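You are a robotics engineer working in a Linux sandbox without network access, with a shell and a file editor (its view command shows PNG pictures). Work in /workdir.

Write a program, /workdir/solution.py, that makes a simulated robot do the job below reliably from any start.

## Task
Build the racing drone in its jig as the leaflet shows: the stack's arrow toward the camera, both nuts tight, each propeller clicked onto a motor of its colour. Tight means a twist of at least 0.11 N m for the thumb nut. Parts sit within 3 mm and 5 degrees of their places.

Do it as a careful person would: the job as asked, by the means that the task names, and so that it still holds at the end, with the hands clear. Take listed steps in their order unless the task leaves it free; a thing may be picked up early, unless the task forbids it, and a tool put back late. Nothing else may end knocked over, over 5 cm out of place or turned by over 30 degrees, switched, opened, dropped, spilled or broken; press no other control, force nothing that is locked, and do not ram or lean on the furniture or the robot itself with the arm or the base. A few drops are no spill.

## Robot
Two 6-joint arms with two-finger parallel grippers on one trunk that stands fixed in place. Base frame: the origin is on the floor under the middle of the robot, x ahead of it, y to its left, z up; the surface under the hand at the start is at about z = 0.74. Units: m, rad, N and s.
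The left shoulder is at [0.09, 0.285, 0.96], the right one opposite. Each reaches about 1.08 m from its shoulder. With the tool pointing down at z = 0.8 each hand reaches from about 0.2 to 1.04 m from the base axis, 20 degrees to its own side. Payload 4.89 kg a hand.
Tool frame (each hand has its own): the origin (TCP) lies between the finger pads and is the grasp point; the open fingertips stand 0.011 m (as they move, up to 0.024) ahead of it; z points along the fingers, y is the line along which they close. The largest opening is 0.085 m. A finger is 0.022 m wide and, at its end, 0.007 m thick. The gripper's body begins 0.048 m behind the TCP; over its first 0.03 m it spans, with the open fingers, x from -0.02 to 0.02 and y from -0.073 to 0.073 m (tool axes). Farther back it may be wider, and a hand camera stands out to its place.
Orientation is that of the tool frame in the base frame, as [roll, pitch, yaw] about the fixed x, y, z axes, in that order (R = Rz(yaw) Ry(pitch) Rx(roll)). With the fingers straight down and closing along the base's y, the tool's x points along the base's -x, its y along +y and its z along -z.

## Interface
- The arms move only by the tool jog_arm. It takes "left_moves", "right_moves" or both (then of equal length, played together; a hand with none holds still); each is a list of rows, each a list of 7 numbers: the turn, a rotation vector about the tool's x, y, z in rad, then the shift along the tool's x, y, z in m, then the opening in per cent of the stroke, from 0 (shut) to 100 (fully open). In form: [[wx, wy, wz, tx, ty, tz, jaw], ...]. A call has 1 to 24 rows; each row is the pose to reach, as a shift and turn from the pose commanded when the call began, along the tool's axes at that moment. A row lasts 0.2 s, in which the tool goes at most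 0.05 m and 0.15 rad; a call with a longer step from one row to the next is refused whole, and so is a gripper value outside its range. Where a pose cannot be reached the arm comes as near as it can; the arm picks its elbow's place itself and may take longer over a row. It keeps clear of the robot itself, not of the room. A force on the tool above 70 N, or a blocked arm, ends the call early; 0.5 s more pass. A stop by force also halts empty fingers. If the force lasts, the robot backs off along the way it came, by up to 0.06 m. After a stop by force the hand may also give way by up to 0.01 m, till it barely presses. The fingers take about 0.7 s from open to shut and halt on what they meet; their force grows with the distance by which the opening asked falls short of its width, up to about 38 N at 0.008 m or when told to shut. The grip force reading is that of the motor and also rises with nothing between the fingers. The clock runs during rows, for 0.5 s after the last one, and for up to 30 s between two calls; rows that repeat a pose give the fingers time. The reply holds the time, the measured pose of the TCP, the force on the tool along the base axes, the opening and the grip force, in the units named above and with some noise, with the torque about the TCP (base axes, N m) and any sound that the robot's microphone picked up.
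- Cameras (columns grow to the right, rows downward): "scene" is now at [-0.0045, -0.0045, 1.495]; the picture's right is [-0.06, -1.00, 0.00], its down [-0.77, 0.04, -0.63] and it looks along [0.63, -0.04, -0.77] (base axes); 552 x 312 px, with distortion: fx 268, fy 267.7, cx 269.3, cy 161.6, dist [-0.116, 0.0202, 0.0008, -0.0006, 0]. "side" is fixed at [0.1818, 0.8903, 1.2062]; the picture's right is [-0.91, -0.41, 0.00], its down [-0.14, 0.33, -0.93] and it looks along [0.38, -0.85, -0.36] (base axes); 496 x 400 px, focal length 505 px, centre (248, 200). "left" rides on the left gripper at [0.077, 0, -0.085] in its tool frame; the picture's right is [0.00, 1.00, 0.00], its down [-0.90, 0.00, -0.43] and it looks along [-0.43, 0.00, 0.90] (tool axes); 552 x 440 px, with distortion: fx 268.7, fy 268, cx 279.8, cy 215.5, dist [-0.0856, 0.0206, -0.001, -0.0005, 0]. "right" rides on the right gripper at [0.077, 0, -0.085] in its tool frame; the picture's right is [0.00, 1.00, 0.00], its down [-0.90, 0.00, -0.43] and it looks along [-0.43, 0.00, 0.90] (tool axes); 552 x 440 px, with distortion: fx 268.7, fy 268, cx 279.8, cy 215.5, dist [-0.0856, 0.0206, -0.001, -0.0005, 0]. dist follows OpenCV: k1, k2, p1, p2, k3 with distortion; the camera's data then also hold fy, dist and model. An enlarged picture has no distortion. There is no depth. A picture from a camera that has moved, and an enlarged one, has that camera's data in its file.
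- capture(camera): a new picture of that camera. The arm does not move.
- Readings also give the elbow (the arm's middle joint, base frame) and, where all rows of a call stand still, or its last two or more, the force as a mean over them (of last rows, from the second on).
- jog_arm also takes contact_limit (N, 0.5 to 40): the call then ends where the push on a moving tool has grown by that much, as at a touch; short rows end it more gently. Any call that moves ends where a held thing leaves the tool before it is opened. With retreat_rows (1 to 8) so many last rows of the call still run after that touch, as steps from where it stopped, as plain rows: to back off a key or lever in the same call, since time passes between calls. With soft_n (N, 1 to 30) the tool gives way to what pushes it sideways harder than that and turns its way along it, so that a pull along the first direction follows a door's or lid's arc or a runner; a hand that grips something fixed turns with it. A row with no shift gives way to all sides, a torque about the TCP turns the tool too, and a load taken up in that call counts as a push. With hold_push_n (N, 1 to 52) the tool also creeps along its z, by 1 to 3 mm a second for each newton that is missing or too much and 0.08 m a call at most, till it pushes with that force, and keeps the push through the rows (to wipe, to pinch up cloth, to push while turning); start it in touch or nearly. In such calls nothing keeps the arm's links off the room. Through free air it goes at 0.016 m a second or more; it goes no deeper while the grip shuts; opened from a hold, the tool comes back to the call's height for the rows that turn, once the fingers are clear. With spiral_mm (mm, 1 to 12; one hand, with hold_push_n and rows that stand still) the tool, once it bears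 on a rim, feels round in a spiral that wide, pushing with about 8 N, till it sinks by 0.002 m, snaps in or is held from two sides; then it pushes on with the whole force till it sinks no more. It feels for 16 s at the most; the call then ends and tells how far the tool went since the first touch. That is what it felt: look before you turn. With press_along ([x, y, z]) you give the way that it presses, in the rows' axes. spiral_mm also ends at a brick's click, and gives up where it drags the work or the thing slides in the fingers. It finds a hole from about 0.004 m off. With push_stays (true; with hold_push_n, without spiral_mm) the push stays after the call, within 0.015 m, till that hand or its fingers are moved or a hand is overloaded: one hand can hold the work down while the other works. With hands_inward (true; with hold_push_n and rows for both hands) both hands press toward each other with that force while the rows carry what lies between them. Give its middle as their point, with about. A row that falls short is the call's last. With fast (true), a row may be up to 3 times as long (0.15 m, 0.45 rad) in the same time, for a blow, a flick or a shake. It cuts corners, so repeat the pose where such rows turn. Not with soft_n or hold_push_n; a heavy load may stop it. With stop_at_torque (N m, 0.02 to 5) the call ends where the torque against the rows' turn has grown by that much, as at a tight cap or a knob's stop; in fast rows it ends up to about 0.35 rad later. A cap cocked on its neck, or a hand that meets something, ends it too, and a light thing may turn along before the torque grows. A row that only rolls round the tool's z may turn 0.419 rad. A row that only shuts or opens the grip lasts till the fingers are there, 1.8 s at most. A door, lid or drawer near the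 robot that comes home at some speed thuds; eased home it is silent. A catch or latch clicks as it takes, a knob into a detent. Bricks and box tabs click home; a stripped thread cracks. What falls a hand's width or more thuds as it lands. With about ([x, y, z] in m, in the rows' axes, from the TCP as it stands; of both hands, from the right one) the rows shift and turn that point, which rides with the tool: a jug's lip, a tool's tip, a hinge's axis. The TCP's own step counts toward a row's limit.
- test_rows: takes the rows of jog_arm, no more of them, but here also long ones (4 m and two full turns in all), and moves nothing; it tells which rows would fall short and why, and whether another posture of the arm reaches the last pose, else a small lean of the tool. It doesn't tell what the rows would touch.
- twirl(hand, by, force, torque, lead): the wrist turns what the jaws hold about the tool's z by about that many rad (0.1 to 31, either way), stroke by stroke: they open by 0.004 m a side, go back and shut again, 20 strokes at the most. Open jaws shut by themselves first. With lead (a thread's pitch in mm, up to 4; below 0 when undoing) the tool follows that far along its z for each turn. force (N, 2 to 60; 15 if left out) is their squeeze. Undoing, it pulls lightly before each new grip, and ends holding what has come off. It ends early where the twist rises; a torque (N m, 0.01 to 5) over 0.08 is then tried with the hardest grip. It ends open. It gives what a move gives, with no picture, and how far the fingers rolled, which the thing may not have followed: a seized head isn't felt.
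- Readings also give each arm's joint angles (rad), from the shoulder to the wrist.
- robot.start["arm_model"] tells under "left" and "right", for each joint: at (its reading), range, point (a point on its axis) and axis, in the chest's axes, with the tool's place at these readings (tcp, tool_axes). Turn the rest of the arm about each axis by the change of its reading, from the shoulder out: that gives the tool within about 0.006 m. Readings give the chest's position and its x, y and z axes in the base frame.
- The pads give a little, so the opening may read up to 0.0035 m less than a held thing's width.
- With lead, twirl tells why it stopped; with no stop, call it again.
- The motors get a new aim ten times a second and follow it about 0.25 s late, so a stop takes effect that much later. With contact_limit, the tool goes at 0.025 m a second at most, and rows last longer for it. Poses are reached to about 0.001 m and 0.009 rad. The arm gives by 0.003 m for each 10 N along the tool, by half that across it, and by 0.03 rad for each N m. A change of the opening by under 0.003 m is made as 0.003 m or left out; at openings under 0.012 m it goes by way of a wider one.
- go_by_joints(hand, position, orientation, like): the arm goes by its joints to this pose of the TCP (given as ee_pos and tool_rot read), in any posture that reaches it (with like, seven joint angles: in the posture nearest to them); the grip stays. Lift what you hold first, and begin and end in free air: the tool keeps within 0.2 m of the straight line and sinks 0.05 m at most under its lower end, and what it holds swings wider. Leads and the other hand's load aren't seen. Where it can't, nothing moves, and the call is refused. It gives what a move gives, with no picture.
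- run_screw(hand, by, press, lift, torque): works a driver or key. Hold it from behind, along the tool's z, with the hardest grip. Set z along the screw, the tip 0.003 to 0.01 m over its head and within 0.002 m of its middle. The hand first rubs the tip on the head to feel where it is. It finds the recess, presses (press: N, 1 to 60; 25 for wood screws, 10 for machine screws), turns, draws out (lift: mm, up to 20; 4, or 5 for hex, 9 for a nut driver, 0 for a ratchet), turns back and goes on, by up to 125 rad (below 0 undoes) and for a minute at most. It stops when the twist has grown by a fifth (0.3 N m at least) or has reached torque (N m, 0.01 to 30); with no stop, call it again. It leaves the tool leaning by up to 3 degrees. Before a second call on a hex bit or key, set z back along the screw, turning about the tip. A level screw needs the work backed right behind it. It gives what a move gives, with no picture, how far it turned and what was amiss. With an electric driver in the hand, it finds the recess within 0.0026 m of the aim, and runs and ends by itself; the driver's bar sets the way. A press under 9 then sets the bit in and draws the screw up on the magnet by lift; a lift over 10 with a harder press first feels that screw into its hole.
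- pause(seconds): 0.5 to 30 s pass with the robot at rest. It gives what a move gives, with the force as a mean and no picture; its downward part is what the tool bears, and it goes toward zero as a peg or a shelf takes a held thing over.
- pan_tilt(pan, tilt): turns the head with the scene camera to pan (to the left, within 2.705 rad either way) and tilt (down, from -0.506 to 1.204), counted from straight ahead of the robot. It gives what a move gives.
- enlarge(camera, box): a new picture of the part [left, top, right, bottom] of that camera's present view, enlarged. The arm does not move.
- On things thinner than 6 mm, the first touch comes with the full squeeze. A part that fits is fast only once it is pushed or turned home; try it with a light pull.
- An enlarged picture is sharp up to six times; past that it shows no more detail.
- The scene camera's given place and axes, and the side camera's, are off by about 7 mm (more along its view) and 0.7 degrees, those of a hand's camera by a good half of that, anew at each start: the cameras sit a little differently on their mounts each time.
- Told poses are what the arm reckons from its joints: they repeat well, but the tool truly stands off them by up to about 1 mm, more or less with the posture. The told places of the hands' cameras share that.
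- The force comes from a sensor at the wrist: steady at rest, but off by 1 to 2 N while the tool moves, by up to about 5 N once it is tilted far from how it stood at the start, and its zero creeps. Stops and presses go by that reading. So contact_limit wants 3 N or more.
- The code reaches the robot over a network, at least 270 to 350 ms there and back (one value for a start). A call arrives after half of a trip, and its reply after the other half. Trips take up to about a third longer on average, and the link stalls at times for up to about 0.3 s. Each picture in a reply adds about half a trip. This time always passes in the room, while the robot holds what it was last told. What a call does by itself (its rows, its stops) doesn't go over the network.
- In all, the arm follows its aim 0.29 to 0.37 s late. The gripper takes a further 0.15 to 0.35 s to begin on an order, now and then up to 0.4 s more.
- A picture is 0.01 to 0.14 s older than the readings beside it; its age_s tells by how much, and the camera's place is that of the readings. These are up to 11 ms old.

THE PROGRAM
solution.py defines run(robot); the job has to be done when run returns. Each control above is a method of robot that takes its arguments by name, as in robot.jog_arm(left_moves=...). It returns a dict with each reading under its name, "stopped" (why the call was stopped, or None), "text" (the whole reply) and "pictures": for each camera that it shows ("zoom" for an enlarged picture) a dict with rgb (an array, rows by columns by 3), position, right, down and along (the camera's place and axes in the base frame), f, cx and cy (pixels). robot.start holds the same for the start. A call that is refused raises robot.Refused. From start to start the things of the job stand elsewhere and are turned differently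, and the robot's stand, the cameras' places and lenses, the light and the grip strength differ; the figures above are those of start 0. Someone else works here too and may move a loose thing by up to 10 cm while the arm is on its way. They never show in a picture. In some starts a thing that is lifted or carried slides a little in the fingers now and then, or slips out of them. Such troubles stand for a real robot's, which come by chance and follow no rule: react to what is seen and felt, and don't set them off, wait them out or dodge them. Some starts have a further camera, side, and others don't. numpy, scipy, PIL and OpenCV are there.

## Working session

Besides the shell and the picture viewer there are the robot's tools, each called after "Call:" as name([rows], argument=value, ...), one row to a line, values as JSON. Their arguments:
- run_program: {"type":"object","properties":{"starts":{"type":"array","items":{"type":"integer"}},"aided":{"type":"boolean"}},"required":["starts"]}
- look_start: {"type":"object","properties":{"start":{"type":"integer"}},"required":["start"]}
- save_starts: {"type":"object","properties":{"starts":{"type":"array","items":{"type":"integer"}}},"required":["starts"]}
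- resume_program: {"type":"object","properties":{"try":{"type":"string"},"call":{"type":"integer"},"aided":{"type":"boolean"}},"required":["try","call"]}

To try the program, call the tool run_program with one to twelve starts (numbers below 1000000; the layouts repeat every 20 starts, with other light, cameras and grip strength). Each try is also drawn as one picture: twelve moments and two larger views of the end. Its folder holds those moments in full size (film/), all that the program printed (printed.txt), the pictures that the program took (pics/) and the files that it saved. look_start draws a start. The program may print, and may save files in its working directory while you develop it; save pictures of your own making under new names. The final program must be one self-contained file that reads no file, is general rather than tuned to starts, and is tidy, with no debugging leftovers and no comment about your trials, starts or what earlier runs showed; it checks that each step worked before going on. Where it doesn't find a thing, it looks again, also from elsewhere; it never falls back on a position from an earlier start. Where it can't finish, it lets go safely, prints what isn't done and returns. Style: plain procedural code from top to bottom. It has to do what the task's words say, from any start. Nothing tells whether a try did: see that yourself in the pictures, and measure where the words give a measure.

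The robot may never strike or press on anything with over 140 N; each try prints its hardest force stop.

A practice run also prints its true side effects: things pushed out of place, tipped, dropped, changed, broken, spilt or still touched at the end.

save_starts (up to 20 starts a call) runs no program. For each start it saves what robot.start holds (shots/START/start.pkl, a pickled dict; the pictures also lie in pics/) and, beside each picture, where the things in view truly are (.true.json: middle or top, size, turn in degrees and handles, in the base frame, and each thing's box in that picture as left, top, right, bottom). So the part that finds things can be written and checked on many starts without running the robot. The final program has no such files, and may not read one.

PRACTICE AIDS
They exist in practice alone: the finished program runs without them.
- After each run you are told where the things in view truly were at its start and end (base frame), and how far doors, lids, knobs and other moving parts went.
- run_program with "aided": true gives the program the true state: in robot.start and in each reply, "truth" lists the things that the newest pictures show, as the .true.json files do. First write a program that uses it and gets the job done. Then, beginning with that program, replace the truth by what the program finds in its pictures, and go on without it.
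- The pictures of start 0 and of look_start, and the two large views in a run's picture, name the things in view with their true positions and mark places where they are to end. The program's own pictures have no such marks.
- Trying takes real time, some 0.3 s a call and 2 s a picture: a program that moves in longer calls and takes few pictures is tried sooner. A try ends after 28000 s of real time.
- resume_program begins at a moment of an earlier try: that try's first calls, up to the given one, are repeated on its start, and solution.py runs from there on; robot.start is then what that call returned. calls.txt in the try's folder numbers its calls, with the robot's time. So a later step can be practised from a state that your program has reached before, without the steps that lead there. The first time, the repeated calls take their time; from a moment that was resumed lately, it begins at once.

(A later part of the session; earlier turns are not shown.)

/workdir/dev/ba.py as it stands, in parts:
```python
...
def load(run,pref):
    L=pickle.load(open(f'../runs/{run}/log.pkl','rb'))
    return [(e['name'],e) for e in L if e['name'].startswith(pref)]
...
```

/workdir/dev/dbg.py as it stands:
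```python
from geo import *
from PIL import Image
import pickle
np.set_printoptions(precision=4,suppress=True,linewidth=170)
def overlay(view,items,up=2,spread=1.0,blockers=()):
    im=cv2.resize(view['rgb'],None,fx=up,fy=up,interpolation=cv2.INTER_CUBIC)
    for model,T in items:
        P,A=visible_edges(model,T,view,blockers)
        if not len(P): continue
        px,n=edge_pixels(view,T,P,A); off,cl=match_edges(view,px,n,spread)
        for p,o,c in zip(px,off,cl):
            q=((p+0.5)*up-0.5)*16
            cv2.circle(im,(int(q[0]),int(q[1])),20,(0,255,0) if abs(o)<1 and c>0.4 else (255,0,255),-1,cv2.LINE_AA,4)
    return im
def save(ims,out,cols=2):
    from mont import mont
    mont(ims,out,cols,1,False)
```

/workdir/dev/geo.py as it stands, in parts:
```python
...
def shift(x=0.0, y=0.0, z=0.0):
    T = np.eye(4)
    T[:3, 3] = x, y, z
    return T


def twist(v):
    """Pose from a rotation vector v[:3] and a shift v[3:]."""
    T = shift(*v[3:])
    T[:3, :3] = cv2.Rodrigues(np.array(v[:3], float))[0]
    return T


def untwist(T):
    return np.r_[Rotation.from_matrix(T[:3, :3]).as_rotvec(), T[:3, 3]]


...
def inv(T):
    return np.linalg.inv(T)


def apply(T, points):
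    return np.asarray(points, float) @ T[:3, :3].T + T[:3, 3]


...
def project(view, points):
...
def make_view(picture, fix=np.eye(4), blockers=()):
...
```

Call:
run_program(starts=[16], aided=true)

```text
start 16: the program ran to its end; ended at 79 s after 61 calls; force stops 0; side effects: none; picture: runs/006_start16/film.png
truly, at the start (base frame, m): red motor arm middle [0.445, 0.151, 0.756], turned 34.0 degrees; blue motor arm middle [0.467, 0.388, 0.756], turned -83.0 degrees; red motor arm middle [0.604, 0.225, 0.756], turned -180.0 degrees; blue motor arm middle [0.629, 0.38, 0.756], turned -69.0 degrees; mid plate middle [0.695, -0.268, 0.766], turned -151.0 degrees; top plate middle [0.771, -0.229, 0.754], turned -151.0 degrees; flight stack middle [0.537, 0.351, 0.746], turned 100.0 degrees; flight camera middle [0.411, 0.306, 0.751], turned 109.0 degrees; red racing propeller middle [0.417, -0.264, 0.761], turned 85.0 degrees; blue racing propeller middle [0.504, -0.279, 0.761], turned 78.0 degrees; red racing propeller middle [0.461, -0.272, 0.761], turned 83.0 degrees; blue racing propeller middle [0.548, -0.286, 0.761], turned 81.0 degrees; thumb nut middle [0.59, -0.151, 0.746], turned -19.0 degrees; thumb nut middle [0.371, 0.247, 0.746], turned -136.0 degrees; bottom plate middle [0.572, 0.015, 0.776], turned -90.0 degrees; propeller stand middle [0.483, -0.275, 0.751], turned -99.0 degrees
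truly, at the end (base frame, m): red motor arm middle [0.445, 0.151, 0.756], turned 34.0 degrees; blue motor arm middle [0.467, 0.388, 0.756], turned -83.0 degrees; red motor arm middle [0.606, 0.24, 0.756], turned 180.0 degrees; blue motor arm middle [0.629, 0.38, 0.756], turned -69.0 degrees; mid plate middle [0.695, -0.268, 0.766], turned -151.0 degrees; top plate middle [0.771, -0.229, 0.754], turned -151.0 degrees; flight stack middle [0.537, 0.351, 0.746], turned 100.0 degrees; flight camera middle [0.411, 0.306, 0.751], turned 109.0 degrees; red racing propeller middle [0.417, -0.264, 0.761], turned 85.0 degrees; blue racing propeller middle [0.504, -0.279, 0.761], turned 78.0 degrees; red racing propeller middle [0.461, -0.272, 0.761], turned 83.0 degrees; blue racing propeller middle [0.548, -0.286, 0.761], turned 81.0 degrees; thumb nut middle [0.59, -0.151, 0.746], turned -19.0 degrees; thumb nut middle [0.371, 0.247, 0.746], turned -136.0 degrees; bottom plate middle [0.572, 0.015, 0.776], turned -90.0 degrees; propeller stand middle [0.483, -0.275, 0.751], turned -99.0 degrees
215.5 real 2.1
  shot fingerz_70 [0.4543 0.2705 0.8668] 504.2 279.2 50.5 real 2.7
t=55.7 left n=1 to [0.53 0.27 0.78] err [ 1.7 -0.9  6.1] rot [-15.5982  -6.9874  -1.6472] F [-0.1, -2.9, 16.6] open 0.0388 g 4.0 stop None pics [] real 5.8
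  shot finger_45 [0.4549 0.2702 0.8703] 268.7 279.8 215.5 real 1.8
  shot fingerz_45 [0.4549 0.2702 0.8703] 504.2 279.2 50.5 real 2.4
   t=58.3 pos [0.5316, 0.2695, 0.7864] rot [-3.126, 0.005, 3.138] F [0.4, -0.3, 2.9] M [-0.16, -0.03, -0.02] open 0.0381 g 0.3 stop stopped in row 1 (left hand): the force on the tool changed by as much as was asked; the commanded pose now lies on the row's line, as far along as the tool got

   pause t=59.6 pos [0.5303, 0.2703, 0.7868] rot [-3.136, -0.003, 3.138] F [0.7, 0.1, 3.8]
   t=61.2 pos [0.5303, 0.2703, 0.7868] rot [-3.14, -0.005, 3.138] F [0.0, 0.1, 0.2] M [-0.03, 0.0, -0.01] open 0.0381 g 0.0 stop None
   t=62.8 pos [0.5303, 0.2703, 0.7879] rot [-3.14, -0.005, 3.138] F [0.3, 0.1, -0.1] M [-0.03, 0.03, 0.0] open 0.0381 g 0.1 stop None
   t=64.0 pos [0.5305, 0.2704, 0.7928] rot [-3.14, -0.004, 3.138] F [-0.3, 0.1, 0.5] M [-0.02, -0.04, 0.0] open 0.0381 g 0.0 stop None
t=66.0 left n=1 to [0.53 0.27 0.78] err [-0.2  0.3 -0.1] rot [-1.5815 -4.0044  5.5895] F [0.4, -0.2, 0.5] open 0.0207 g 0.0 stop None pics [] real 3.9
  shot finger_25 [0.4529 0.2697 0.8641] 268.7 279.8 215.5 real 1.7
  shot fingerz_25 [0.4529 0.2697 0.8641] 504.2 279.2 50.5 real 2.1
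t=69.9 left n=1 to [0.53 0.27 0.78] err [-0.2  0.3  0. ] rot [-1.5815 -4.0044  5.5895] F [0.6, 0.1, 0.8] open 0.0 g 36.0 stop None pics [] real 5.2
  shot finger_0 [0.4529 0.2697 0.8641] 268.7 279.8 215.5 real 2.4
  shot fingerz_0 [0.4529 0.2697 0.8641] 504.2 279.2 50.5 real 2.3
   t=73.1 pos [0.5299, 0.2702, 0.7641] rot [-3.14, 0.002, -3.136] F [0.3, 0.6, 2.4] M [-0.12, 0.09, 0.0] open 0.0 g 35.9 stop stopped in row 3 (left hand): the force on the tool changed by as much as was asked; the commanded pose now lies on the row's line, as far along as the tool got

   pause t=74.5 pos [0.5298, 0.2702, 0.7642] rot [-3.14, 0.004, -3.136] F [0.5, 1.1, 1.3]
   t=76.1 pos [0.5298, 0.2701, 0.7652] rot [-3.14, 0.004, -3.136] F [0.2, 0.9, 1.1] M [-0.12, 0.02, 0.0] open 0.0 g 36.0 stop None
   t=77.7 pos [0.5298, 0.2702, 0.7661] rot [-3.14, 0.004, -3.136] F [0.4, 0.7, 0.9] M [-0.09, 0.05, -0.01] open 0.0 g 36.3 stop None
   t=78.9 pos [0.5297, 0.2702, 0.7712] rot [-3.14, 0.004, -3.136] F [0.6, 0.6, 0.6] M [-0.08, 0.08, -0.01] open 0.0 g 36.3 stop None
```

```bash
cd /workdir; cat runs/006_start16/printed.txt | sed 's/pics \[\]//' | cut -c1-210
```

```text
t=2.3 left n=7 to [0.53 0.25 0.85] err [-0.3  0.2 -0.5] rot [1.5927 0.0005 0.5927] F [0.4, 0.6, 0.3] open 0.0852 g 0.2 stop None  real 3.8
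t=3.7 left n=2 to [0.53 0.25 0.8 ] err [0.1 0.1 0.2] rot [-0.4073 -0.0001  0.5927] F [0.0, 0.0, 1.0] open 0.0852 g 0.1 stop None  real 1.9
   pause t=5.0 pos [0.53, 0.2501, 0.8001] rot [3.142, 0.0, -3.141] F [-0.1, 0.0, 0.9]
   pause t=6.8 pos [0.53, 0.2501, 0.8001] rot [3.142, 0.0, -3.141] F [0.0, 0.0, 0.8]
t=8.1 left n=1 to [0.5302 0.25   0.8   ] err [-0.2  0.1  0.1] rot [-0.4073 -0.0001  0.5927] F [-0.1, -0.1, 0.9] open 0.0852 g 0.1 stop None  real 2.0
t=9.3 left n=1 to [0.5304 0.25   0.8   ] err [-0.4  0.1  0.1] rot [-0.4073 -0.0001  0.5927] F [0.1, 0.1, 0.8] open 0.0852 g 0.0 stop None  real 1.7
t=10.4 left n=1 to [0.5306 0.25   0.8   ] err [0.5 0.3 0.2] rot [-0.4073 -0.0001  0.5927] F [-0.5, -0.1, 0.6] open 0.0852 g 0.1 stop None  real 1.8
t=11.7 left n=1 to [0.5308 0.25   0.8   ] err [0.3 0.3 0.1] rot [-0.4073 -0.0001  0.5927] F [-0.2, -0.3, 0.7] open 0.0852 g 0.1 stop None  real 2.3
t=12.9 left n=1 to [0.5306 0.25   0.8   ] err [0.5 0.3 0.1] rot [-0.4073 -0.0001  0.5927] F [-0.3, -0.1, 0.6] open 0.0852 g 0.1 stop None  real 1.9
t=14.1 left n=1 to [0.5304 0.25   0.8   ] err [-0.2  0.2 -0.1] rot [-0.4073 -0.0001  0.5927] F [0.4, -0.4, 0.4] open 0.0852 g 0.0 stop None  real 1.7
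t=15.3 left n=1 to [0.5302 0.25   0.8   ] err [ 0.3  0.3 -0.1] rot [-0.4073 -0.0001  0.5927] F [-0.3, -0.5, 0.4] open 0.0852 g 0.0 stop None  real 1.6
t=16.5 left n=1 to [0.53 0.25 0.8 ] err [ 0.5  0.3 -0.1] rot [-0.4073 -0.0001  0.5927] F [0.2, -0.5, 0.3] open 0.0852 g 0.1 stop None  real 1.7
t=17.7 left n=1 to [0.5295 0.25   0.8   ] err [-0.2  0.  -0.3] rot [-0.4073 -0.0001  0.5927] F [0.2, -0.1, -0.1] open 0.0852 g 0.0 stop None  real 2.6
t=18.9 left n=1 to [0.5305 0.25   0.8   ] err [0.1 0.4 0. ] rot [-0.4073 -0.0001  0.5927] F [0.3, 0.1, 0.7] open 0.0852 g 0.0 stop None  real 2.0
t=20.1 left n=1 to [0.5305 0.2503 0.8   ] err [-0.   0.1 -0.1] rot [-0.4073 -0.0001  0.5927] F [0.1, 0.4, 0.4] open 0.0852 g 0.0 stop None  real 1.7
t=21.3 left n=1 to [0.5305 0.2506 0.8   ] err [-0.3  0.5 -0.1] rot [-0.4073 -0.0001  0.5927] F [-0.1, 0.6, 0.5] open 0.0852 g 0.2 stop None  real 1.7
t=22.6 left n=1 to [0.5305 0.2509 0.8   ] err [-0.3  0.3 -0.1] rot [-0.4073 -0.0001  0.5927] F [0.2, 0.5, 0.6] open 0.0852 g 0.0 stop None  real 1.6
t=23.8 left n=1 to [0.5305 0.2506 0.8   ] err [-0.3  0.6 -0.1] rot [-0.4073 -0.0001  0.5927] F [0.3, 0.7, 0.4] open 0.0852 g 0.0 stop None  real 2.1
t=25.0 left n=1 to [0.5305 0.2503 0.8   ] err [-0.3  0.8 -0.1] rot [-0.4073 -0.0001  0.5927] F [0.1, 0.5, 0.4] open 0.0852 g 0.0 stop None  real 1.6
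t=26.2 left n=1 to [0.5305 0.25   0.8   ] err [-0.2  0.2  0.2] rot [-0.4073 -0.0001  0.5927] F [0.1, 0.8, 0.2] open 0.0852 g 0.0 stop None  real 1.5
t=27.4 left n=1 to [0.5305 0.25   0.8   ] err [-0.2  0.2  0.1] rot [-0.4073 -0.0007 -2.4073] F [0.0, 0.6, 0.3] open 0.0852 g 0.1 stop None  real 1.8
t=28.6 left n=1 to [0.5305 0.25   0.8   ] err [-0.2  0.2  0.2] rot [-0.4073 -0.0013 -5.4073] F [0.1, 0.9, 0.4] open 0.0852 g 0.0 stop None  real 1.5
t=29.8 left n=1 to [0.5305 0.25   0.8   ] err [-0.2  0.2  0.2] rot [ 0.5926  0.0052 -0.4073] F [0.3, 0.9, 0.0] open 0.0852 g 0.0 stop None  real 2.2
t=31.0 left n=1 to [0.5305 0.25   0.8   ] err [-0.2  0.2  0.2] rot [0.5926 0.0043 2.5927] F [0.0, 0.8, 0.3] open 0.0852 g 0.1 stop None  real 1.7
t=32.2 left n=1 to [0.5305 0.25   0.8   ] err [-0.2  0.2  0.2] rot [-0.4073 -0.0005 -3.4073] F [0.3, 0.8, 0.4] open 0.0852 g 0.1 stop None  real 1.7
t=33.5 left n=1 to [0.5305 0.25   0.8   ] err [-0.2  0.2  0.2] rot [-0.4073  0.0001 -0.4073] F [0.6, 1.2, 0.3] open 0.0852 g 0.0 stop None  real 1.8
t=34.7 left n=1 to [0.5305 0.25   0.796 ] err [-0.   0.2 -0.1] rot [-0.4073  0.0001 -0.4073] F [0.2, 0.3, 0.2] open 0.0852 g 0.0 stop None  real 1.6
t=35.9 left n=1 to [0.5305 0.25   0.792 ] err [-0.   0.1  0. ] rot [-0.4073  0.0001 -0.4073] F [0.6, 0.5, 0.4] open 0.0852 g 0.1 stop None  real 2.2
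t=37.1 left n=1 to [0.5305 0.25   0.788 ] err [-0.1  0.2  0. ] rot [-0.4073  0.0001 -0.4073] F [0.6, 0.5, 0.9] open 0.0852 g 0.0 stop None  real 1.6
t=38.3 left n=1 to [0.5305 0.25   0.784 ] err [-0.   0.1 -0.2] rot [-0.4073  0.0001 -0.4073] F [0.1, 0.0, 0.6] open 0.0852 g 0.1 stop None  real 1.8
t=39.5 left n=1 to [0.5305 0.25   0.78  ] err [ 0.1 -0.1 -0.3] rot [-0.4073  0.0001 -0.4073] F [-0.2, 0.6, 0.1] open 0.0852 g 0.0 stop None  real 1.8
t=41.5 left n=1 to [0.53 0.27 0.78] err [-0.4  0.4  0.1] rot [-0.4073  0.0001 -0.4073] F [0.1, -0.3, 0.5] open 0.0852 g 0.0 stop None  real 2.7
  shot finger_100 [0.4533 0.2699 0.8647] 268.7 279.8 215.5 real 2.2
  shot fingerz_100 [0.4533 0.2699 0.8647] 504.2 279.2 50.5 real 2.2
   t=44.2 pos [0.5297, 0.2702, 0.7748] rot [-3.138, 0.002, -3.141] F [0.4, 0.3, 1.0] M [-0.04, 0.02, 0.02] open 0.0852 g 0.3 stop stopped in row 2 (left hand): the force on the tool changed by as much as was as
t: 44.2
left_ee_pos: [0.5297, 0.2702, 0.7748]
left_tool_rot: [-3.138, 0.002, -3.141]
left_ft_force: [0.4, 0.3, 1.0]
left_moment: [-0.04, 0.02, 0.02]
left_opening: 0.0852
left_gripper_force: 0.3
left_joint angles: [0.031, 0.407, 0.0, 2.182, 2.59, 1.567, 0.031]
left_elbow: [0.228, 0.408, 1.35]
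right_ee_pos: [0.553, -0.0916, 1.0006]
right_tool_rot: [-3.142, 0.0, -3.141]
right_ft_force: [0.0, 0.0, 0.0
   pause t=45.6 pos [0.5297, 0.2701, 0.775] rot [3.141, 0.0, -3.141] F [0.1, -0.1, 0.9]
   t=47.2 pos [0.5298, 0.2699, 0.7757] rot [3.141, 0.0, -3.141] F [0.3, 0.1, 0.8] M [-0.02, 0.05, 0.0] open 0.0852 g 0.1 stop None
   t=48.8 pos [0.5298, 0.27, 0.7767] rot [3.141, 0.0, -3.141] F [0.6, -0.1, 0.3] M [0.01, 0.1, 0.0] open 0.0852 g 0.1 stop None
   t=50.0 pos [0.5298, 0.2699, 0.782] rot [3.141, 0.002, -3.141] F [0.7, 0.6, 0.0] M [-0.09, 0.09, -0.02] open 0.0852 g 0.1 stop None
t=52.0 left n=1 to [0.53 0.27 0.78] err [0.9 0.1 2.6] rot [-7.5912 -5.0022  0.5737] F [0.3, 0.4, 8.4] open 0.06 g 1.9 stop None  real 4.8
  shot finger_70 [0.4543 0.2705 0.8668] 268.7 279.8 215.5 real 2.1
  shot fingerz_70 [0.4543 0.2705 0.8668] 504.2 279.2 50.5 real 2.7
t=55.7 left n=1 to [0.53 0.27 0.78] err [ 1.7 -0.9  6.1] rot [-15.5982  -6.9874  -1.6472] F [-0.1, -2.9, 16.6] open 0.0388 g 4.0 stop None  real 5.8
  shot finger_45 [0.4549 0.2702 0.8703] 268.7 279.8 215.5 real 1.8
  shot fingerz_45 [0.4549 0.2702 0.8703] 504.2 279.2 50.5 real 2.4
   t=58.3 pos [0.5316, 0.2695, 0.7864] rot [-3.126, 0.005, 3.138] F [0.4, -0.3, 2.9] M [-0.16, -0.03, -0.02] open 0.0381 g 0.3 stop stopped in row 1 (left hand): the force on the tool changed by as much as was 

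   pause t=59.6 pos [0.5303, 0.2703, 0.7868] rot [-3.136, -0.003, 3.138] F [0.7, 0.1, 3.8]
   t=61.2 pos [0.5303, 0.2703, 0.7868] rot [-3.14, -0.005, 3.138] F [0.0, 0.1, 0.2] M [-0.03, 0.0, -0.01] open 0.0381 g 0.0 stop None
   t=62.8 pos [0.5303, 0.2703, 0.7879] rot [-3.14, -0.005, 3.138] F [0.3, 0.1, -0.1] M [-0.03, 0.03, 0.0] open 0.0381 g 0.1 stop None
   t=64.0 pos [0.5305, 0.2704, 0.7928] rot [-3.14, -0.004, 3.138] F [-0.3, 0.1, 0.5] M [-0.02, -0.04, 0.0] open 0.0381 g 0.0 stop None
t=66.0 left n=1 to [0.53 0.27 0.78] err [-0.2  0.3 -0.1] rot [-1.5815 -4.0044  5.5895] F [0.4, -0.2, 0.5] open 0.0207 g 0.0 stop None  real 3.9
  shot finger_25 [0.4529 0.2697 0.8641] 268.7 279.8 215.5 real 1.7
  shot fingerz_25 [0.4529 0.2697 0.8641] 504.2 279.2 50.5 real 2.1
t=69.9 left n=1 to [0.53 0.27 0.78] err [-0.2  0.3  0. ] rot [-1.5815 -4.0044  5.5895] F [0.6, 0.1, 0.8] open 0.0 g 36.0 stop None  real 5.2
  shot finger_0 [0.4529 0.2697 0.8641] 268.7 279.8 215.5 real 2.4
  shot fingerz_0 [0.4529 0.2697 0.8641] 504.2 279.2 50.5 real 2.3
   t=73.1 pos [0.5299, 0.2702, 0.7641] rot [-3.14, 0.002, -3.136] F [0.3, 0.6, 2.4] M [-0.12, 0.09, 0.0] open 0.0 g 35.9 stop stopped in row 3 (left hand): the force on the tool changed by as much as was asked;

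   pause t=74.5 pos [0.5298, 0.2702, 0.7642] rot [-3.14, 0.004, -3.136] F [0.5, 1.1, 1.3]
   t=76.1 pos [0.5298, 0.2701, 0.7652] rot [-3.14, 0.004, -3.136] F [0.2, 0.9, 1.1] M [-0.12, 0.02, 0.0] open 0.0 g 36.0 stop None
   t=77.7 pos [0.5298, 0.2702, 0.7661] rot [-3.14, 0.004, -3.136] F [0.4, 0.7, 0.9] M [-0.09, 0.05, -0.01] open 0.0 g 36.3 stop None
   t=78.9 pos [0.5297, 0.2702, 0.7712] rot [-3.14, 0.004, -3.136] F [0.6, 0.6, 0.6] M [-0.08, 0.08, -0.01] open 0.0 g 36.3 stop None
```

```bash
cd /workdir/dev; cat > m4.py <<'E'
from ba import *
FIX=twist(np.array([6.5088,-0.0583,7.9462,2.4502,-1.0986,0.3938])*1e-3)
a=np.arctan2(0.4305,0.9026)
MOUNT=shift(0.077,0,-0.085); MOUNT[:3,:3]=np.c_[[0,1,0],[-np.cos(a),0,-np.sin(a)],[-np.sin(a),0,np.cos(a)]]
L=load('005_start16','')+load('006_start16','')
ms=[]
for n,e in L:
    v=make_view(e['pic']); p,R=e['meas'][e['cam']]; T=shift(*p); T[:3,:3]=R
    ms.append(untwist(inv(MOUNT)@inv(T)@v['told']))
print(np.median(ms,0)*1e3,np.std(ms,0)*1e3,a)
def tip(w): return 10.8+np.sqrt(57.5**2-(37-(85.2-w)/2)**2)-44
ims=[]
for (n,e),w in zip(load('006_start16','finger_'),(85.2,60,38.8,20.7,0)):
    v=make_view(e['pic'],FIX); tool=v['told']@inv(MOUNT)
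    im=cv2.resize(v['rgb'],None,fx=2,fy=2,interpolation=cv2.INTER_CUBIC); im=(255*(im/255.)**0.6).astype(np.uint8)
    for s in(-1,1):
        t=tip(w)
        C=np.array([(x,s*(w/2+y),z) for x in(-11,11) for y in(0,7.5) for z in(t,t-37.5)])*MM
        px=(project(v,apply(tool,C))+.5)*2
        for i in range(8):
            for j in range(i):
                if bin(i^j).count('1')==1: cv2.line(im,tuple(px[i].astype(int)),tuple(px[j].astype(int)),(0,255,0),1)
    ims.append(im[300:])
save(ims[:2]+ims[3:],'/tmp/a.png',2)
E
python3 m4.py
```

```text
[ 0.0691 -0.6681  0.0106 -0.1089  0.2342  0.392 ] [1.085  0.6283 0.8244 0.3289 0.2748 0.2332] 0.4450426083310652
```

View /tmp/a.png

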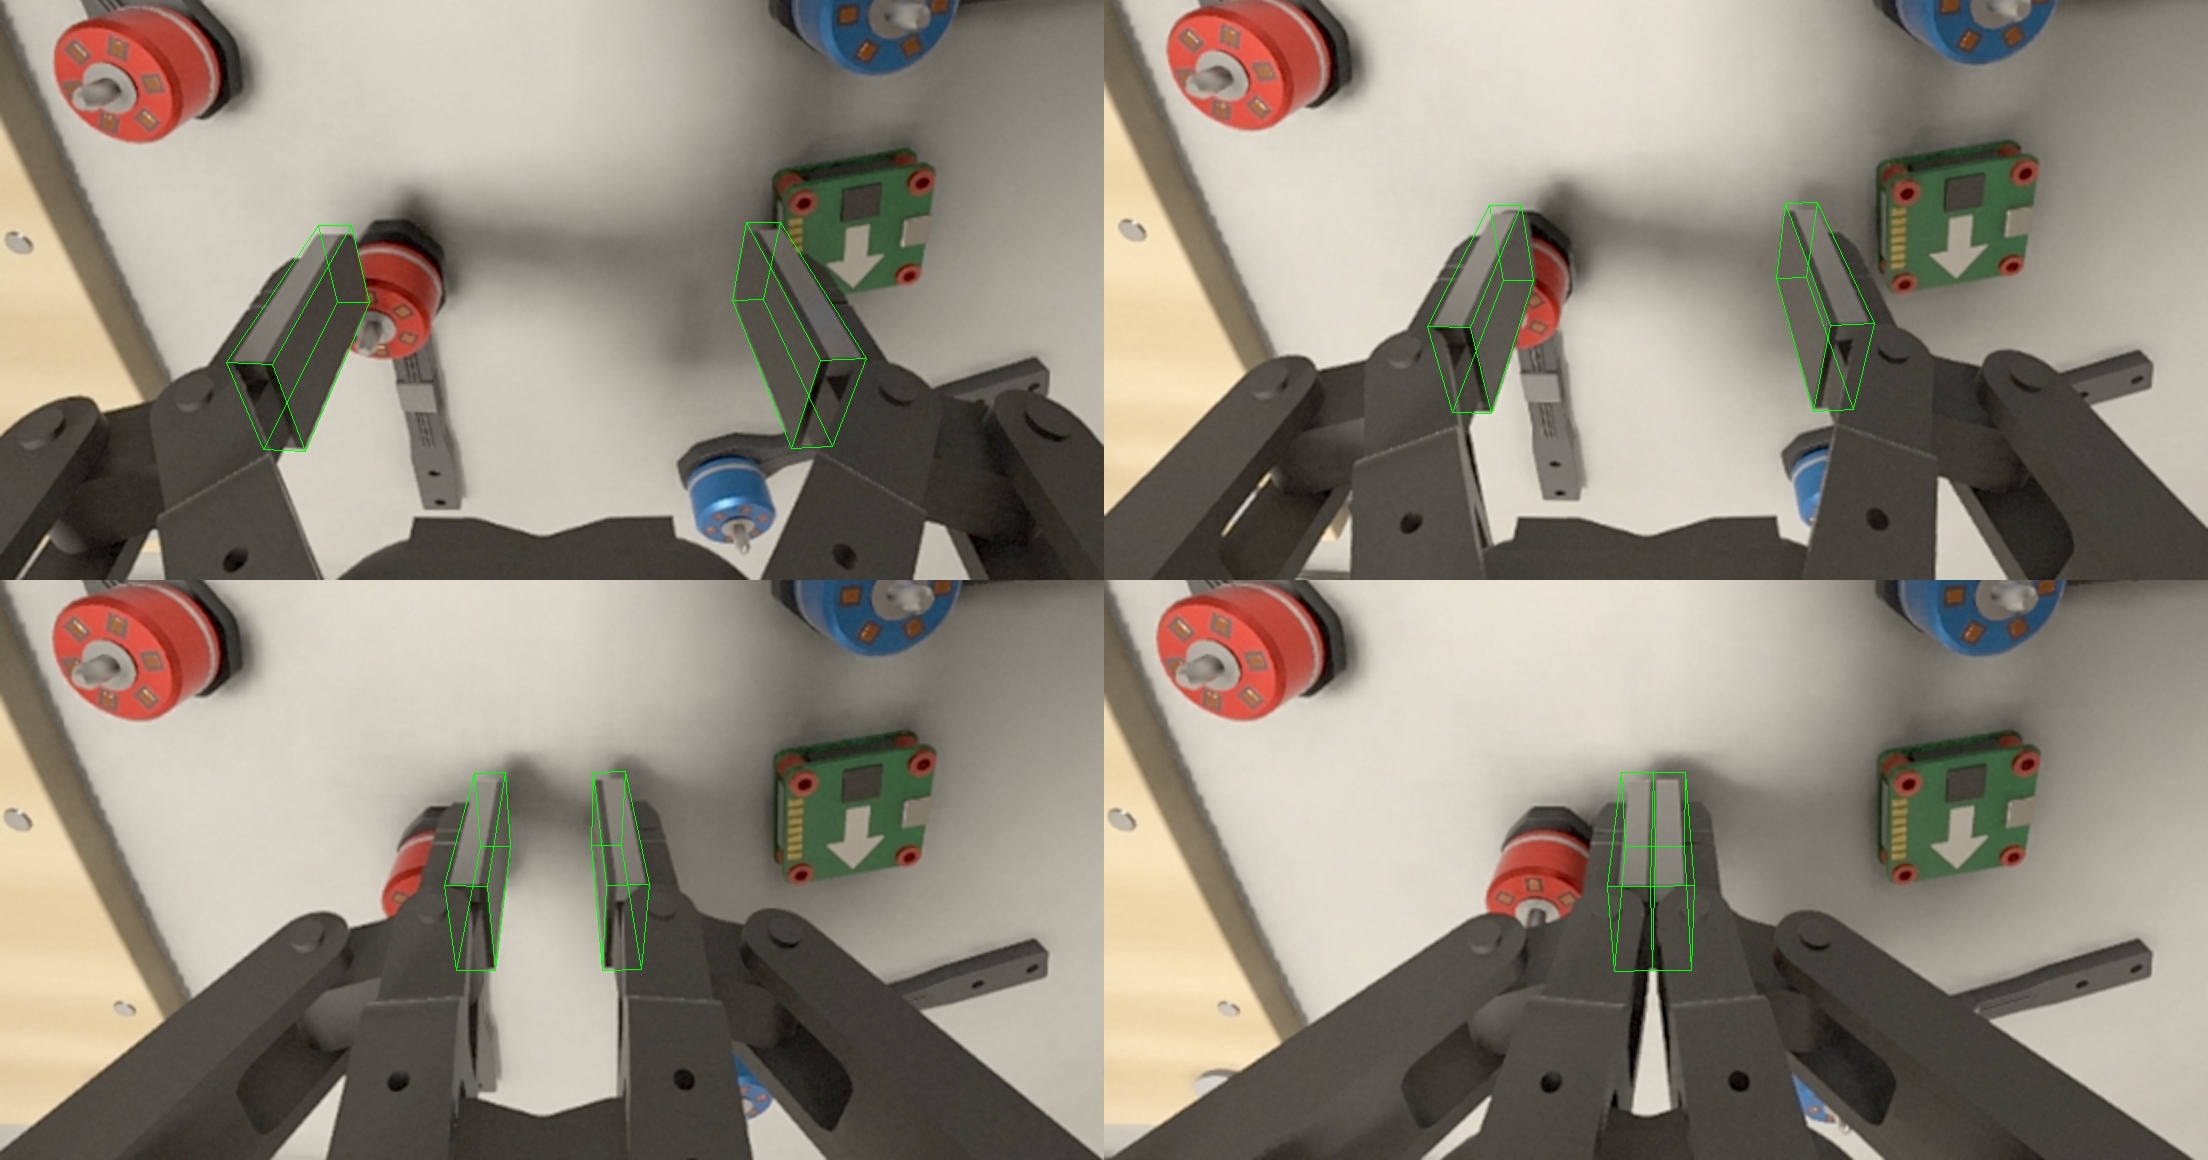

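```bash
cd /workdir/dev; cat > m5.py <<'E'
from dbg import *
for i in range(20):
    s=pickle.load(open(f'../shots/{i}/start.pkl','rb')); o=''
    for h in('left','right'):
        T=shift(*s[h+'_ee_pos']); T[:3,:3]=Rotation.from_euler('xyz',s[h+'_tool_rot']).as_matrix()
        p=s['pictures'][h]; v=make_view(p); M=inv(T)@v['told']
        o+=f" {M[:3,3]*1e3} {M[:3,2]} f{p['f']} {p['rgb'].shape[:2]} g{v['grain']:.1f}"
    p=s['pictures']['scene']
    print(i,o,'| scene',p['f'],p['rgb'].shape[:2],p['position'], s['left_opening'])
E
python3 m5.py
```

```text
0  [ 76.5156  -0.1278 -84.7766] [-0.4305 -0.0004  0.9026] f268.7 (440, 552) g7.0 [ 76.9004  -0.0421 -85.0002] [-0.4298 -0.      0.9029] f268.7 (440, 552) g7.0 | scene 268.0 (312, 552) [-0.0045 -0.0045  1.495 ] 0.0852
1  [ 77.2308   0.2421 -84.9547] [-0.4302  0.0014  0.9027] f268.7 (440, 552) g6.6 [ 76.4999  -0.2657 -84.7999] [-0.4304  0.0023  0.9026] f268.7 (440, 552) g8.6 | scene 234.9 (312, 552) [-0.0129  0.0013  1.4849] 0.0852
2  [ 76.5999  -0.3661 -84.6995] [-0.4316  0.0015  0.9021] f268.7 (440, 552) g6.6 [ 77.      -0.0661 -84.6   ] [-0.4313  0.0009  0.9022] f268.7 (440, 552) g8.6 | scene 267.5 (312, 552) [-0.0105 -0.0174  1.4897] 0.0851
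3  [ 77.0002   0.3042 -84.7002] [-0.4325  0.0014  0.9016] f268.7 (440, 552) g7.6 [ 76.4304  -0.0364 -84.9534] [-0.4313  0.0005  0.9022] f268.7 (440, 552) g9.5 | scene 253.2 (312, 552) [-0.0061 -0.0031  1.4928] 0.0852
4  [ 76.9999  -0.0881 -84.7   ] [-0.432  -0.0006  0.9019] f268.7 (440, 552) g6.3 [ 77.1001   0.0275 -84.8   ] [-0.4327 -0.0005  0.9015] f268.7 (440, 552) g6.9 | scene 309.6 (312, 552) [-0.0079  0.0079  1.4909] 0.0851
5  [ 77.0305  -0.3885 -84.5544] [-0.4304 -0.0007  0.9026] f268.7 (440, 552) g6.2 [ 76.97     0.3122 -84.6461] [-0.4315 -0.0008  0.9021] f268.7 (440, 552) g7.3 | scene 239.5 (312, 552) [-0.0137 -0.0093  1.4846] 0.0853
6  [ 76.6998   0.2951 -84.9002] [-0.4291  0.001   0.9032] f268.7 (440, 552) g9.3 [ 76.7304  -0.5362 -84.8523] [-0.4296  0.0012  0.903 ] f268.7 (440, 552) g6.5 | scene 279.9 (312, 552) [-0.0108 -0.0044  1.4873] 0.085
7  [ 77.0002  -0.5189 -84.7997] [-0.4306  0.0001  0.9026] f268.7 (440, 552) g6.6 [ 76.8305  -0.1125 -84.8538] [-0.4297 -0.0001  0.903 ] f268.7 (440, 552) g6.9 | scene 273.0 (312, 552) [-0.011   0.0029  1.4871] 0.0853
8  [ 76.2304   0.1562 -84.8526] [-0.4293  0.0009  0.9031] f268.7 (440, 552) g6.8 [ 76.5999  -0.1955 -84.4999] [-0.4302  0.002   0.9027] f268.7 (440, 552) g8.6 | scene 244.2 (312, 552) [-0.0105 -0.0095  1.4882] 0.0852
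9  [ 76.5308  -0.5037 -84.7525] [-0.4294 -0.0003  0.9031] f268.7 (440, 552) g6.8 [ 77.0999  -0.1111 -85.0001] [-0.4299  0.0002  0.9029] f268.7 (440, 552) g10.0 | scene 244.7 (312, 552) [-0.0119 -0.0082  1.4865] 0.0851
10  [ 77.1997  -0.5803 -84.8998] [-0.4313  0.001   0.9022] f268.7 (440, 552) g7.9 [ 77.0302  -0.0032 -84.9542] [-0.4301 -0.0001  0.9028] f268.7 (440, 552) g10.2 | scene 301.9 (312, 552) [-0.007  -0.0055  1.4919] 0.0851
11  [ 76.9007  -0.4277 -84.5998] [-0.4314  0.0007  0.9021] f268.7 (440, 552) g7.7 [ 76.7999  -0.2959 -84.9998] [-0.4302  0.0011  0.9027] f268.7 (440, 552) g8.8 | scene 288.1 (312, 552) [-0.0069  0.0097  1.4924] 0.0851
12  [ 77.0183   0.7498 -84.5749] [-0.4309 -0.0003  0.9024] f268.7 (440, 552) g8.0 [ 76.5315  -0.3429 -84.7539] [-0.4291 -0.0014  0.9033] f268.7 (440, 552) g7.5 | scene 294.9 (312, 552) [-0.0123 -0.0103  1.4863] 0.085
13  [ 77.0001  -0.0277 -85.    ] [-0.4294  0.0004  0.9031] f268.7 (440, 552) g6.5 [ 76.4997   0.3101 -84.9006] [-0.4298  0.0003  0.9029] f268.7 (440, 552) g8.8 | scene 237.6 (312, 552) [-0.0171 -0.017   1.4827] 0.0851
14  [ 77.0998   0.466  -84.9998] [-0.43    0.0011  0.9028] f268.7 (440, 552) g9.3 [ 76.6002   0.305  -84.9998] [-0.4296  0.0006  0.903 ] f268.7 (440, 552) g6.8 | scene 283.0 (312, 552) [-0.0128 -0.0144  1.4864] 0.0852
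15  [ 76.7999  -0.3816 -84.8998] [-0.4303 -0.0002  0.9027] f268.7 (440, 552) g6.1 [ 77.1      0.0186 -84.4   ] [-0.4306 -0.0001  0.9025] f268.7 (440, 552) g8.4 | scene 278.6 (312, 552) [-0.0071  0.0025  1.4914] 0.0851
16  [ 76.4002  -0.3893 -84.8998] [-0.4306 -0.0001  0.9025] f268.7 (440, 552) g6.8 [ 77.1      0.0802 -84.7   ] [-0.4305 -0.0015  0.9026] f268.7 (440, 552) g9.1 | scene 280.3 (312, 552) [-0.0076  0.008   1.4914] 0.0852
17  [ 77.6002   0.5338 -84.8002] [-0.432   0.0019  0.9019] f268.7 (440, 552) g8.5 [ 76.7     -0.0958 -84.9   ] [-0.4319  0.0022  0.9019] f268.7 (440, 552) g7.3 | scene 239.2 (312, 552) [-0.0106  0.0107  1.4882] 0.0851
18  [ 76.9003  -0.4199 -84.8002] [-0.4293 -0.0006  0.9032] f268.7 (440, 552) g6.5 [ 76.93    -0.181  -85.0542] [-0.4288  0.0002  0.9034] f268.7 (440, 552) g8.4 | scene 309.2 (312, 552) [-0.0107 -0.0022  1.4873] 0.0853
19  [ 76.5998   0.4807 -85.2003] [-0.4293  0.0004  0.9032] f268.7 (440, 552) g9.8 [ 76.7002  -0.2043 -84.7001] [-0.4297 -0.0007  0.903 ] f268.7 (440, 552) g7.5 | scene 293.6 (312, 552) [-0.0146  0.004   1.4832] 0.0851
```

```bash
cd /workdir/dev; cat > m6.py <<'E'
from ba import *
L=load('006_start16','finger_')+load('005_start16','')
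last=None
for n,e in L:
    v=make_view(e['pic']); p,R=e['meas'][e['cam']]; T=shift(*p); T[:3,:3]=R
    M=inv(T)@v['told']
    if last is None or np.abs(p-last).max()>0 or 'finger' in n: print(n.ljust(18),M[:3,3]*1e3,M[:3,2],M[:3,0])
    last=p
E
python3 m6.py; cat ../runs/006_start16/calls.txt | tail -20 | cut -c1-200; ls ../runs/006_start16/pics | head -30
```

```text
finger_100         [ 76.2998  -0.5655 -84.5998] [-0.431  -0.0002  0.9023] [0.0006 1.     0.0005]
finger_70          [ 76.1778  -0.1968 -84.5829] [-0.4307 -0.001   0.9025] [-0.0007  1.      0.0007]
finger_45          [ 76.2104  -0.3436 -84.7405] [-0.4309 -0.0008  0.9024] [-0.0011  1.      0.0004]
finger_25          [ 76.5647  -0.3045 -84.5066] [-0.4306 -0.0009  0.9025] [-0.0004  1.      0.0008]
finger_0           [ 76.5651  -0.3043 -84.4066] [-0.4306 -0.0009  0.9025] [-0.0004  1.      0.0008]
bp_0_26_1.6        [ 76.8001  -0.189  -84.6999] [-0.4308 -0.0006  0.9024] [-0.0003  1.      0.0006]
bp_-70_26_1.6      [ 76.3545   0.1639 -84.8004] [-0.4319 -0.0002  0.9019] [0.0007 1.     0.0006]
bp_-140_26_1.6     [ 77.0285   0.5126 -84.747 ] [-0.4304  0.0004  0.9026] [ 0.0004  1.     -0.0003]
bp_-90_0_1.6       [ 76.5835   0.2326 -85.0165] [-0.4312  0.0004  0.9022] [-0.0005  1.     -0.0007]
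bp_70_26_1.6       [ 76.8588  -0.9034 -84.6451] [-0.4292  0.0002  0.9032] [ 0.      1.     -0.0002]
bp_130_10_1.6      [ 77.2949  -0.1067 -84.5422] [-0.4299  0.0008  0.9029] [-0.0012  1.     -0.0014]
bp_-75_62_2.2      [ 76.575    0.224  -84.6461] [-0.4314  0.      0.9022] [0.0003 1.     0.0001]
arm_-90_60_2.6     [ 76.6209   0.4657 -84.5818] [-0.4297 -0.0001  0.9029] [0.0001 1.     0.0002]
arm_-90_26_2.6     [ 76.571    0.5981 -84.9462] [-0.4299 -0.0007  0.9029] [-0.0002  1.      0.0007]
arm_0_26_2.6       [ 76.3697   0.1311 -84.8475] [-0.4298 -0.0018  0.9029] [-0.001   1.      0.0015]
arm_0_0_2.6        [ 76.6897  -0.275  -85.0751] [-0.4312 -0.0013  0.9023] [-0.0006  1.      0.0012]
stack_0_0_5.5      [ 76.3013  -0.4429 -85.0004] [-0.4296 -0.0011  0.903 ] [-0.0017  1.      0.0005]
stack_0_60_5.5     [ 76.0715   0.0891 -84.1514] [-0.4303 -0.0019  0.9027] [-0.      1.      0.0021]
stack_-80_60_5.5   [ 76.4609   0.5433 -84.3605] [-0.4308 -0.0008  0.9024] [0.0003 1.     0.001 ]
stack_-80_26_5.5   [ 76.6645   0.1526 -84.6472] [-0.4328 -0.0002  0.9015] [-0.0004  1.     -0.    ]
cam_0_0_5.5        [ 76.5662   0.0536 -85.0942] [-0.4294 -0.0011  0.9031] [-0.0019  1.      0.0004]
cam_0_60_5.5       [ 76.256   -0.3849 -84.6947] [-0.4292 -0.0012  0.9032] [0.001  1.     0.0018]
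cam_-80_60_5.5     [ 76.2037  -0.242  -84.5744] [-0.4311  0.0001  0.9023] [0.0006 1.     0.0002]
cam_-80_26_5.5     [ 76.4779  -0.4243 -85.0289] [-0.431  -0.0011  0.9023] [0.0006 1.     0.0016]
nut_0_0_5.5        [ 76.9997  -0.0162 -84.7261] [-0.4292 -0.0014  0.9032] [-0.002   1.      0.0006]
nut_0_60_5.5       [ 76.7338  -0.5676 -85.1743] [-0.4283 -0.0004  0.9036] [-0.0007  1.      0.    ]
nut_-80_60_5.5     [ 76.159   -0.2564 -84.7641] [-0.4306  0.0002  0.9025] [0.0008 1.     0.0002]
nut_-80_26_5.5     [ 76.3091  -0.2439 -84.8194] [-0.4312 -0.0011  0.9023] [-0.0002  1.      0.0011]
mid_0_0_2.6        [ 76.9084  -0.2779 -84.7873] [-0.4314 -0.0004  0.9022] [-0.0009  1.      0.0001]
mid_0_26_2.6       [ 77.0312  -0.1031 -84.4542] [-0.4291 -0.0009  0.9032] [0.0001 1.     0.001 ]
mid_90_26_2.6      [ 76.9311   0.2883 -84.9537] [-0.4288 -0.0011  0.9034] [-0.0018  1.      0.0003]
mid_50_60_2.6      [ 76.736   -0.1059 -84.9973] [-0.429  -0.0005  0.9033] [-0.0003  1.      0.0004]
top_0_0_2.6        [ 76.933   -0.1122 -84.6988] [-0.4302 -0.0004  0.9027] [-0.0007  1.      0.0001]
top_30_26_2.6      [ 76.6214   0.1979 -84.6533] [-0.4299 -0.0013  0.9029] [-0.0008  1.      0.001 ]
top_90_55_2.6      [ 76.6409   0.1515 -84.7792] [-0.4283 -0.0015  0.9036] [-0.0012  1.      0.0011]
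prop_0_0_2.6       [ 77.0232   0.0121 -84.6558] [-0.4298 -0.0003  0.9029] [-0.0009  1.     -0.0001]
prop_0_62_2.6      [ 76.4795  -0.1113 -84.8106] [-0.4295 -0.0011  0.9031] [-0.0001  1.      0.0012]
prop_70_55_2.6     [ 76.6856  -0.2412 -85.0049] [-0.43   -0.0009  0.9028] [0.0011 1.     0.0015]
42 53.0 s enlarge
43 55.7 s jog_arm
44 56.0 s capture
45 56.6 s enlarge
46 58.3 s jog_arm
47 59.6 s pause
48 61.2 s jog_arm
49 62.8 s jog_arm
50 64.0 s jog_arm
51 66.0 s jog_arm
52 66.3 s capture
53 67.0 s enlarge
54 69.9 s jog_arm
55 70.2 s capture
56 70.9 s enlarge
57 73.1 s jog_arm
58 74.5 s pause
59 76.1 s jog_arm
60 77.7 s jog_arm
61 78.9 s jog_arm
000_left.json
000_left.png
000_right.json
000_right.png
000_scene.json
000_scene.png
000_side.json
000_side.png
040_left.json
040_left.png
041_zoom.json
041_zoom.png
049_left.json
049_left.png
051_zoom.json
051_zoom.png
053_left.json
053_left.png
054_zoom.json
054_zoom.png
063_left.json
063_left.png
064_zoom.json
064_zoom.png
067_left.json
067_left.png
068_zoom.json
068_zoom.png
```

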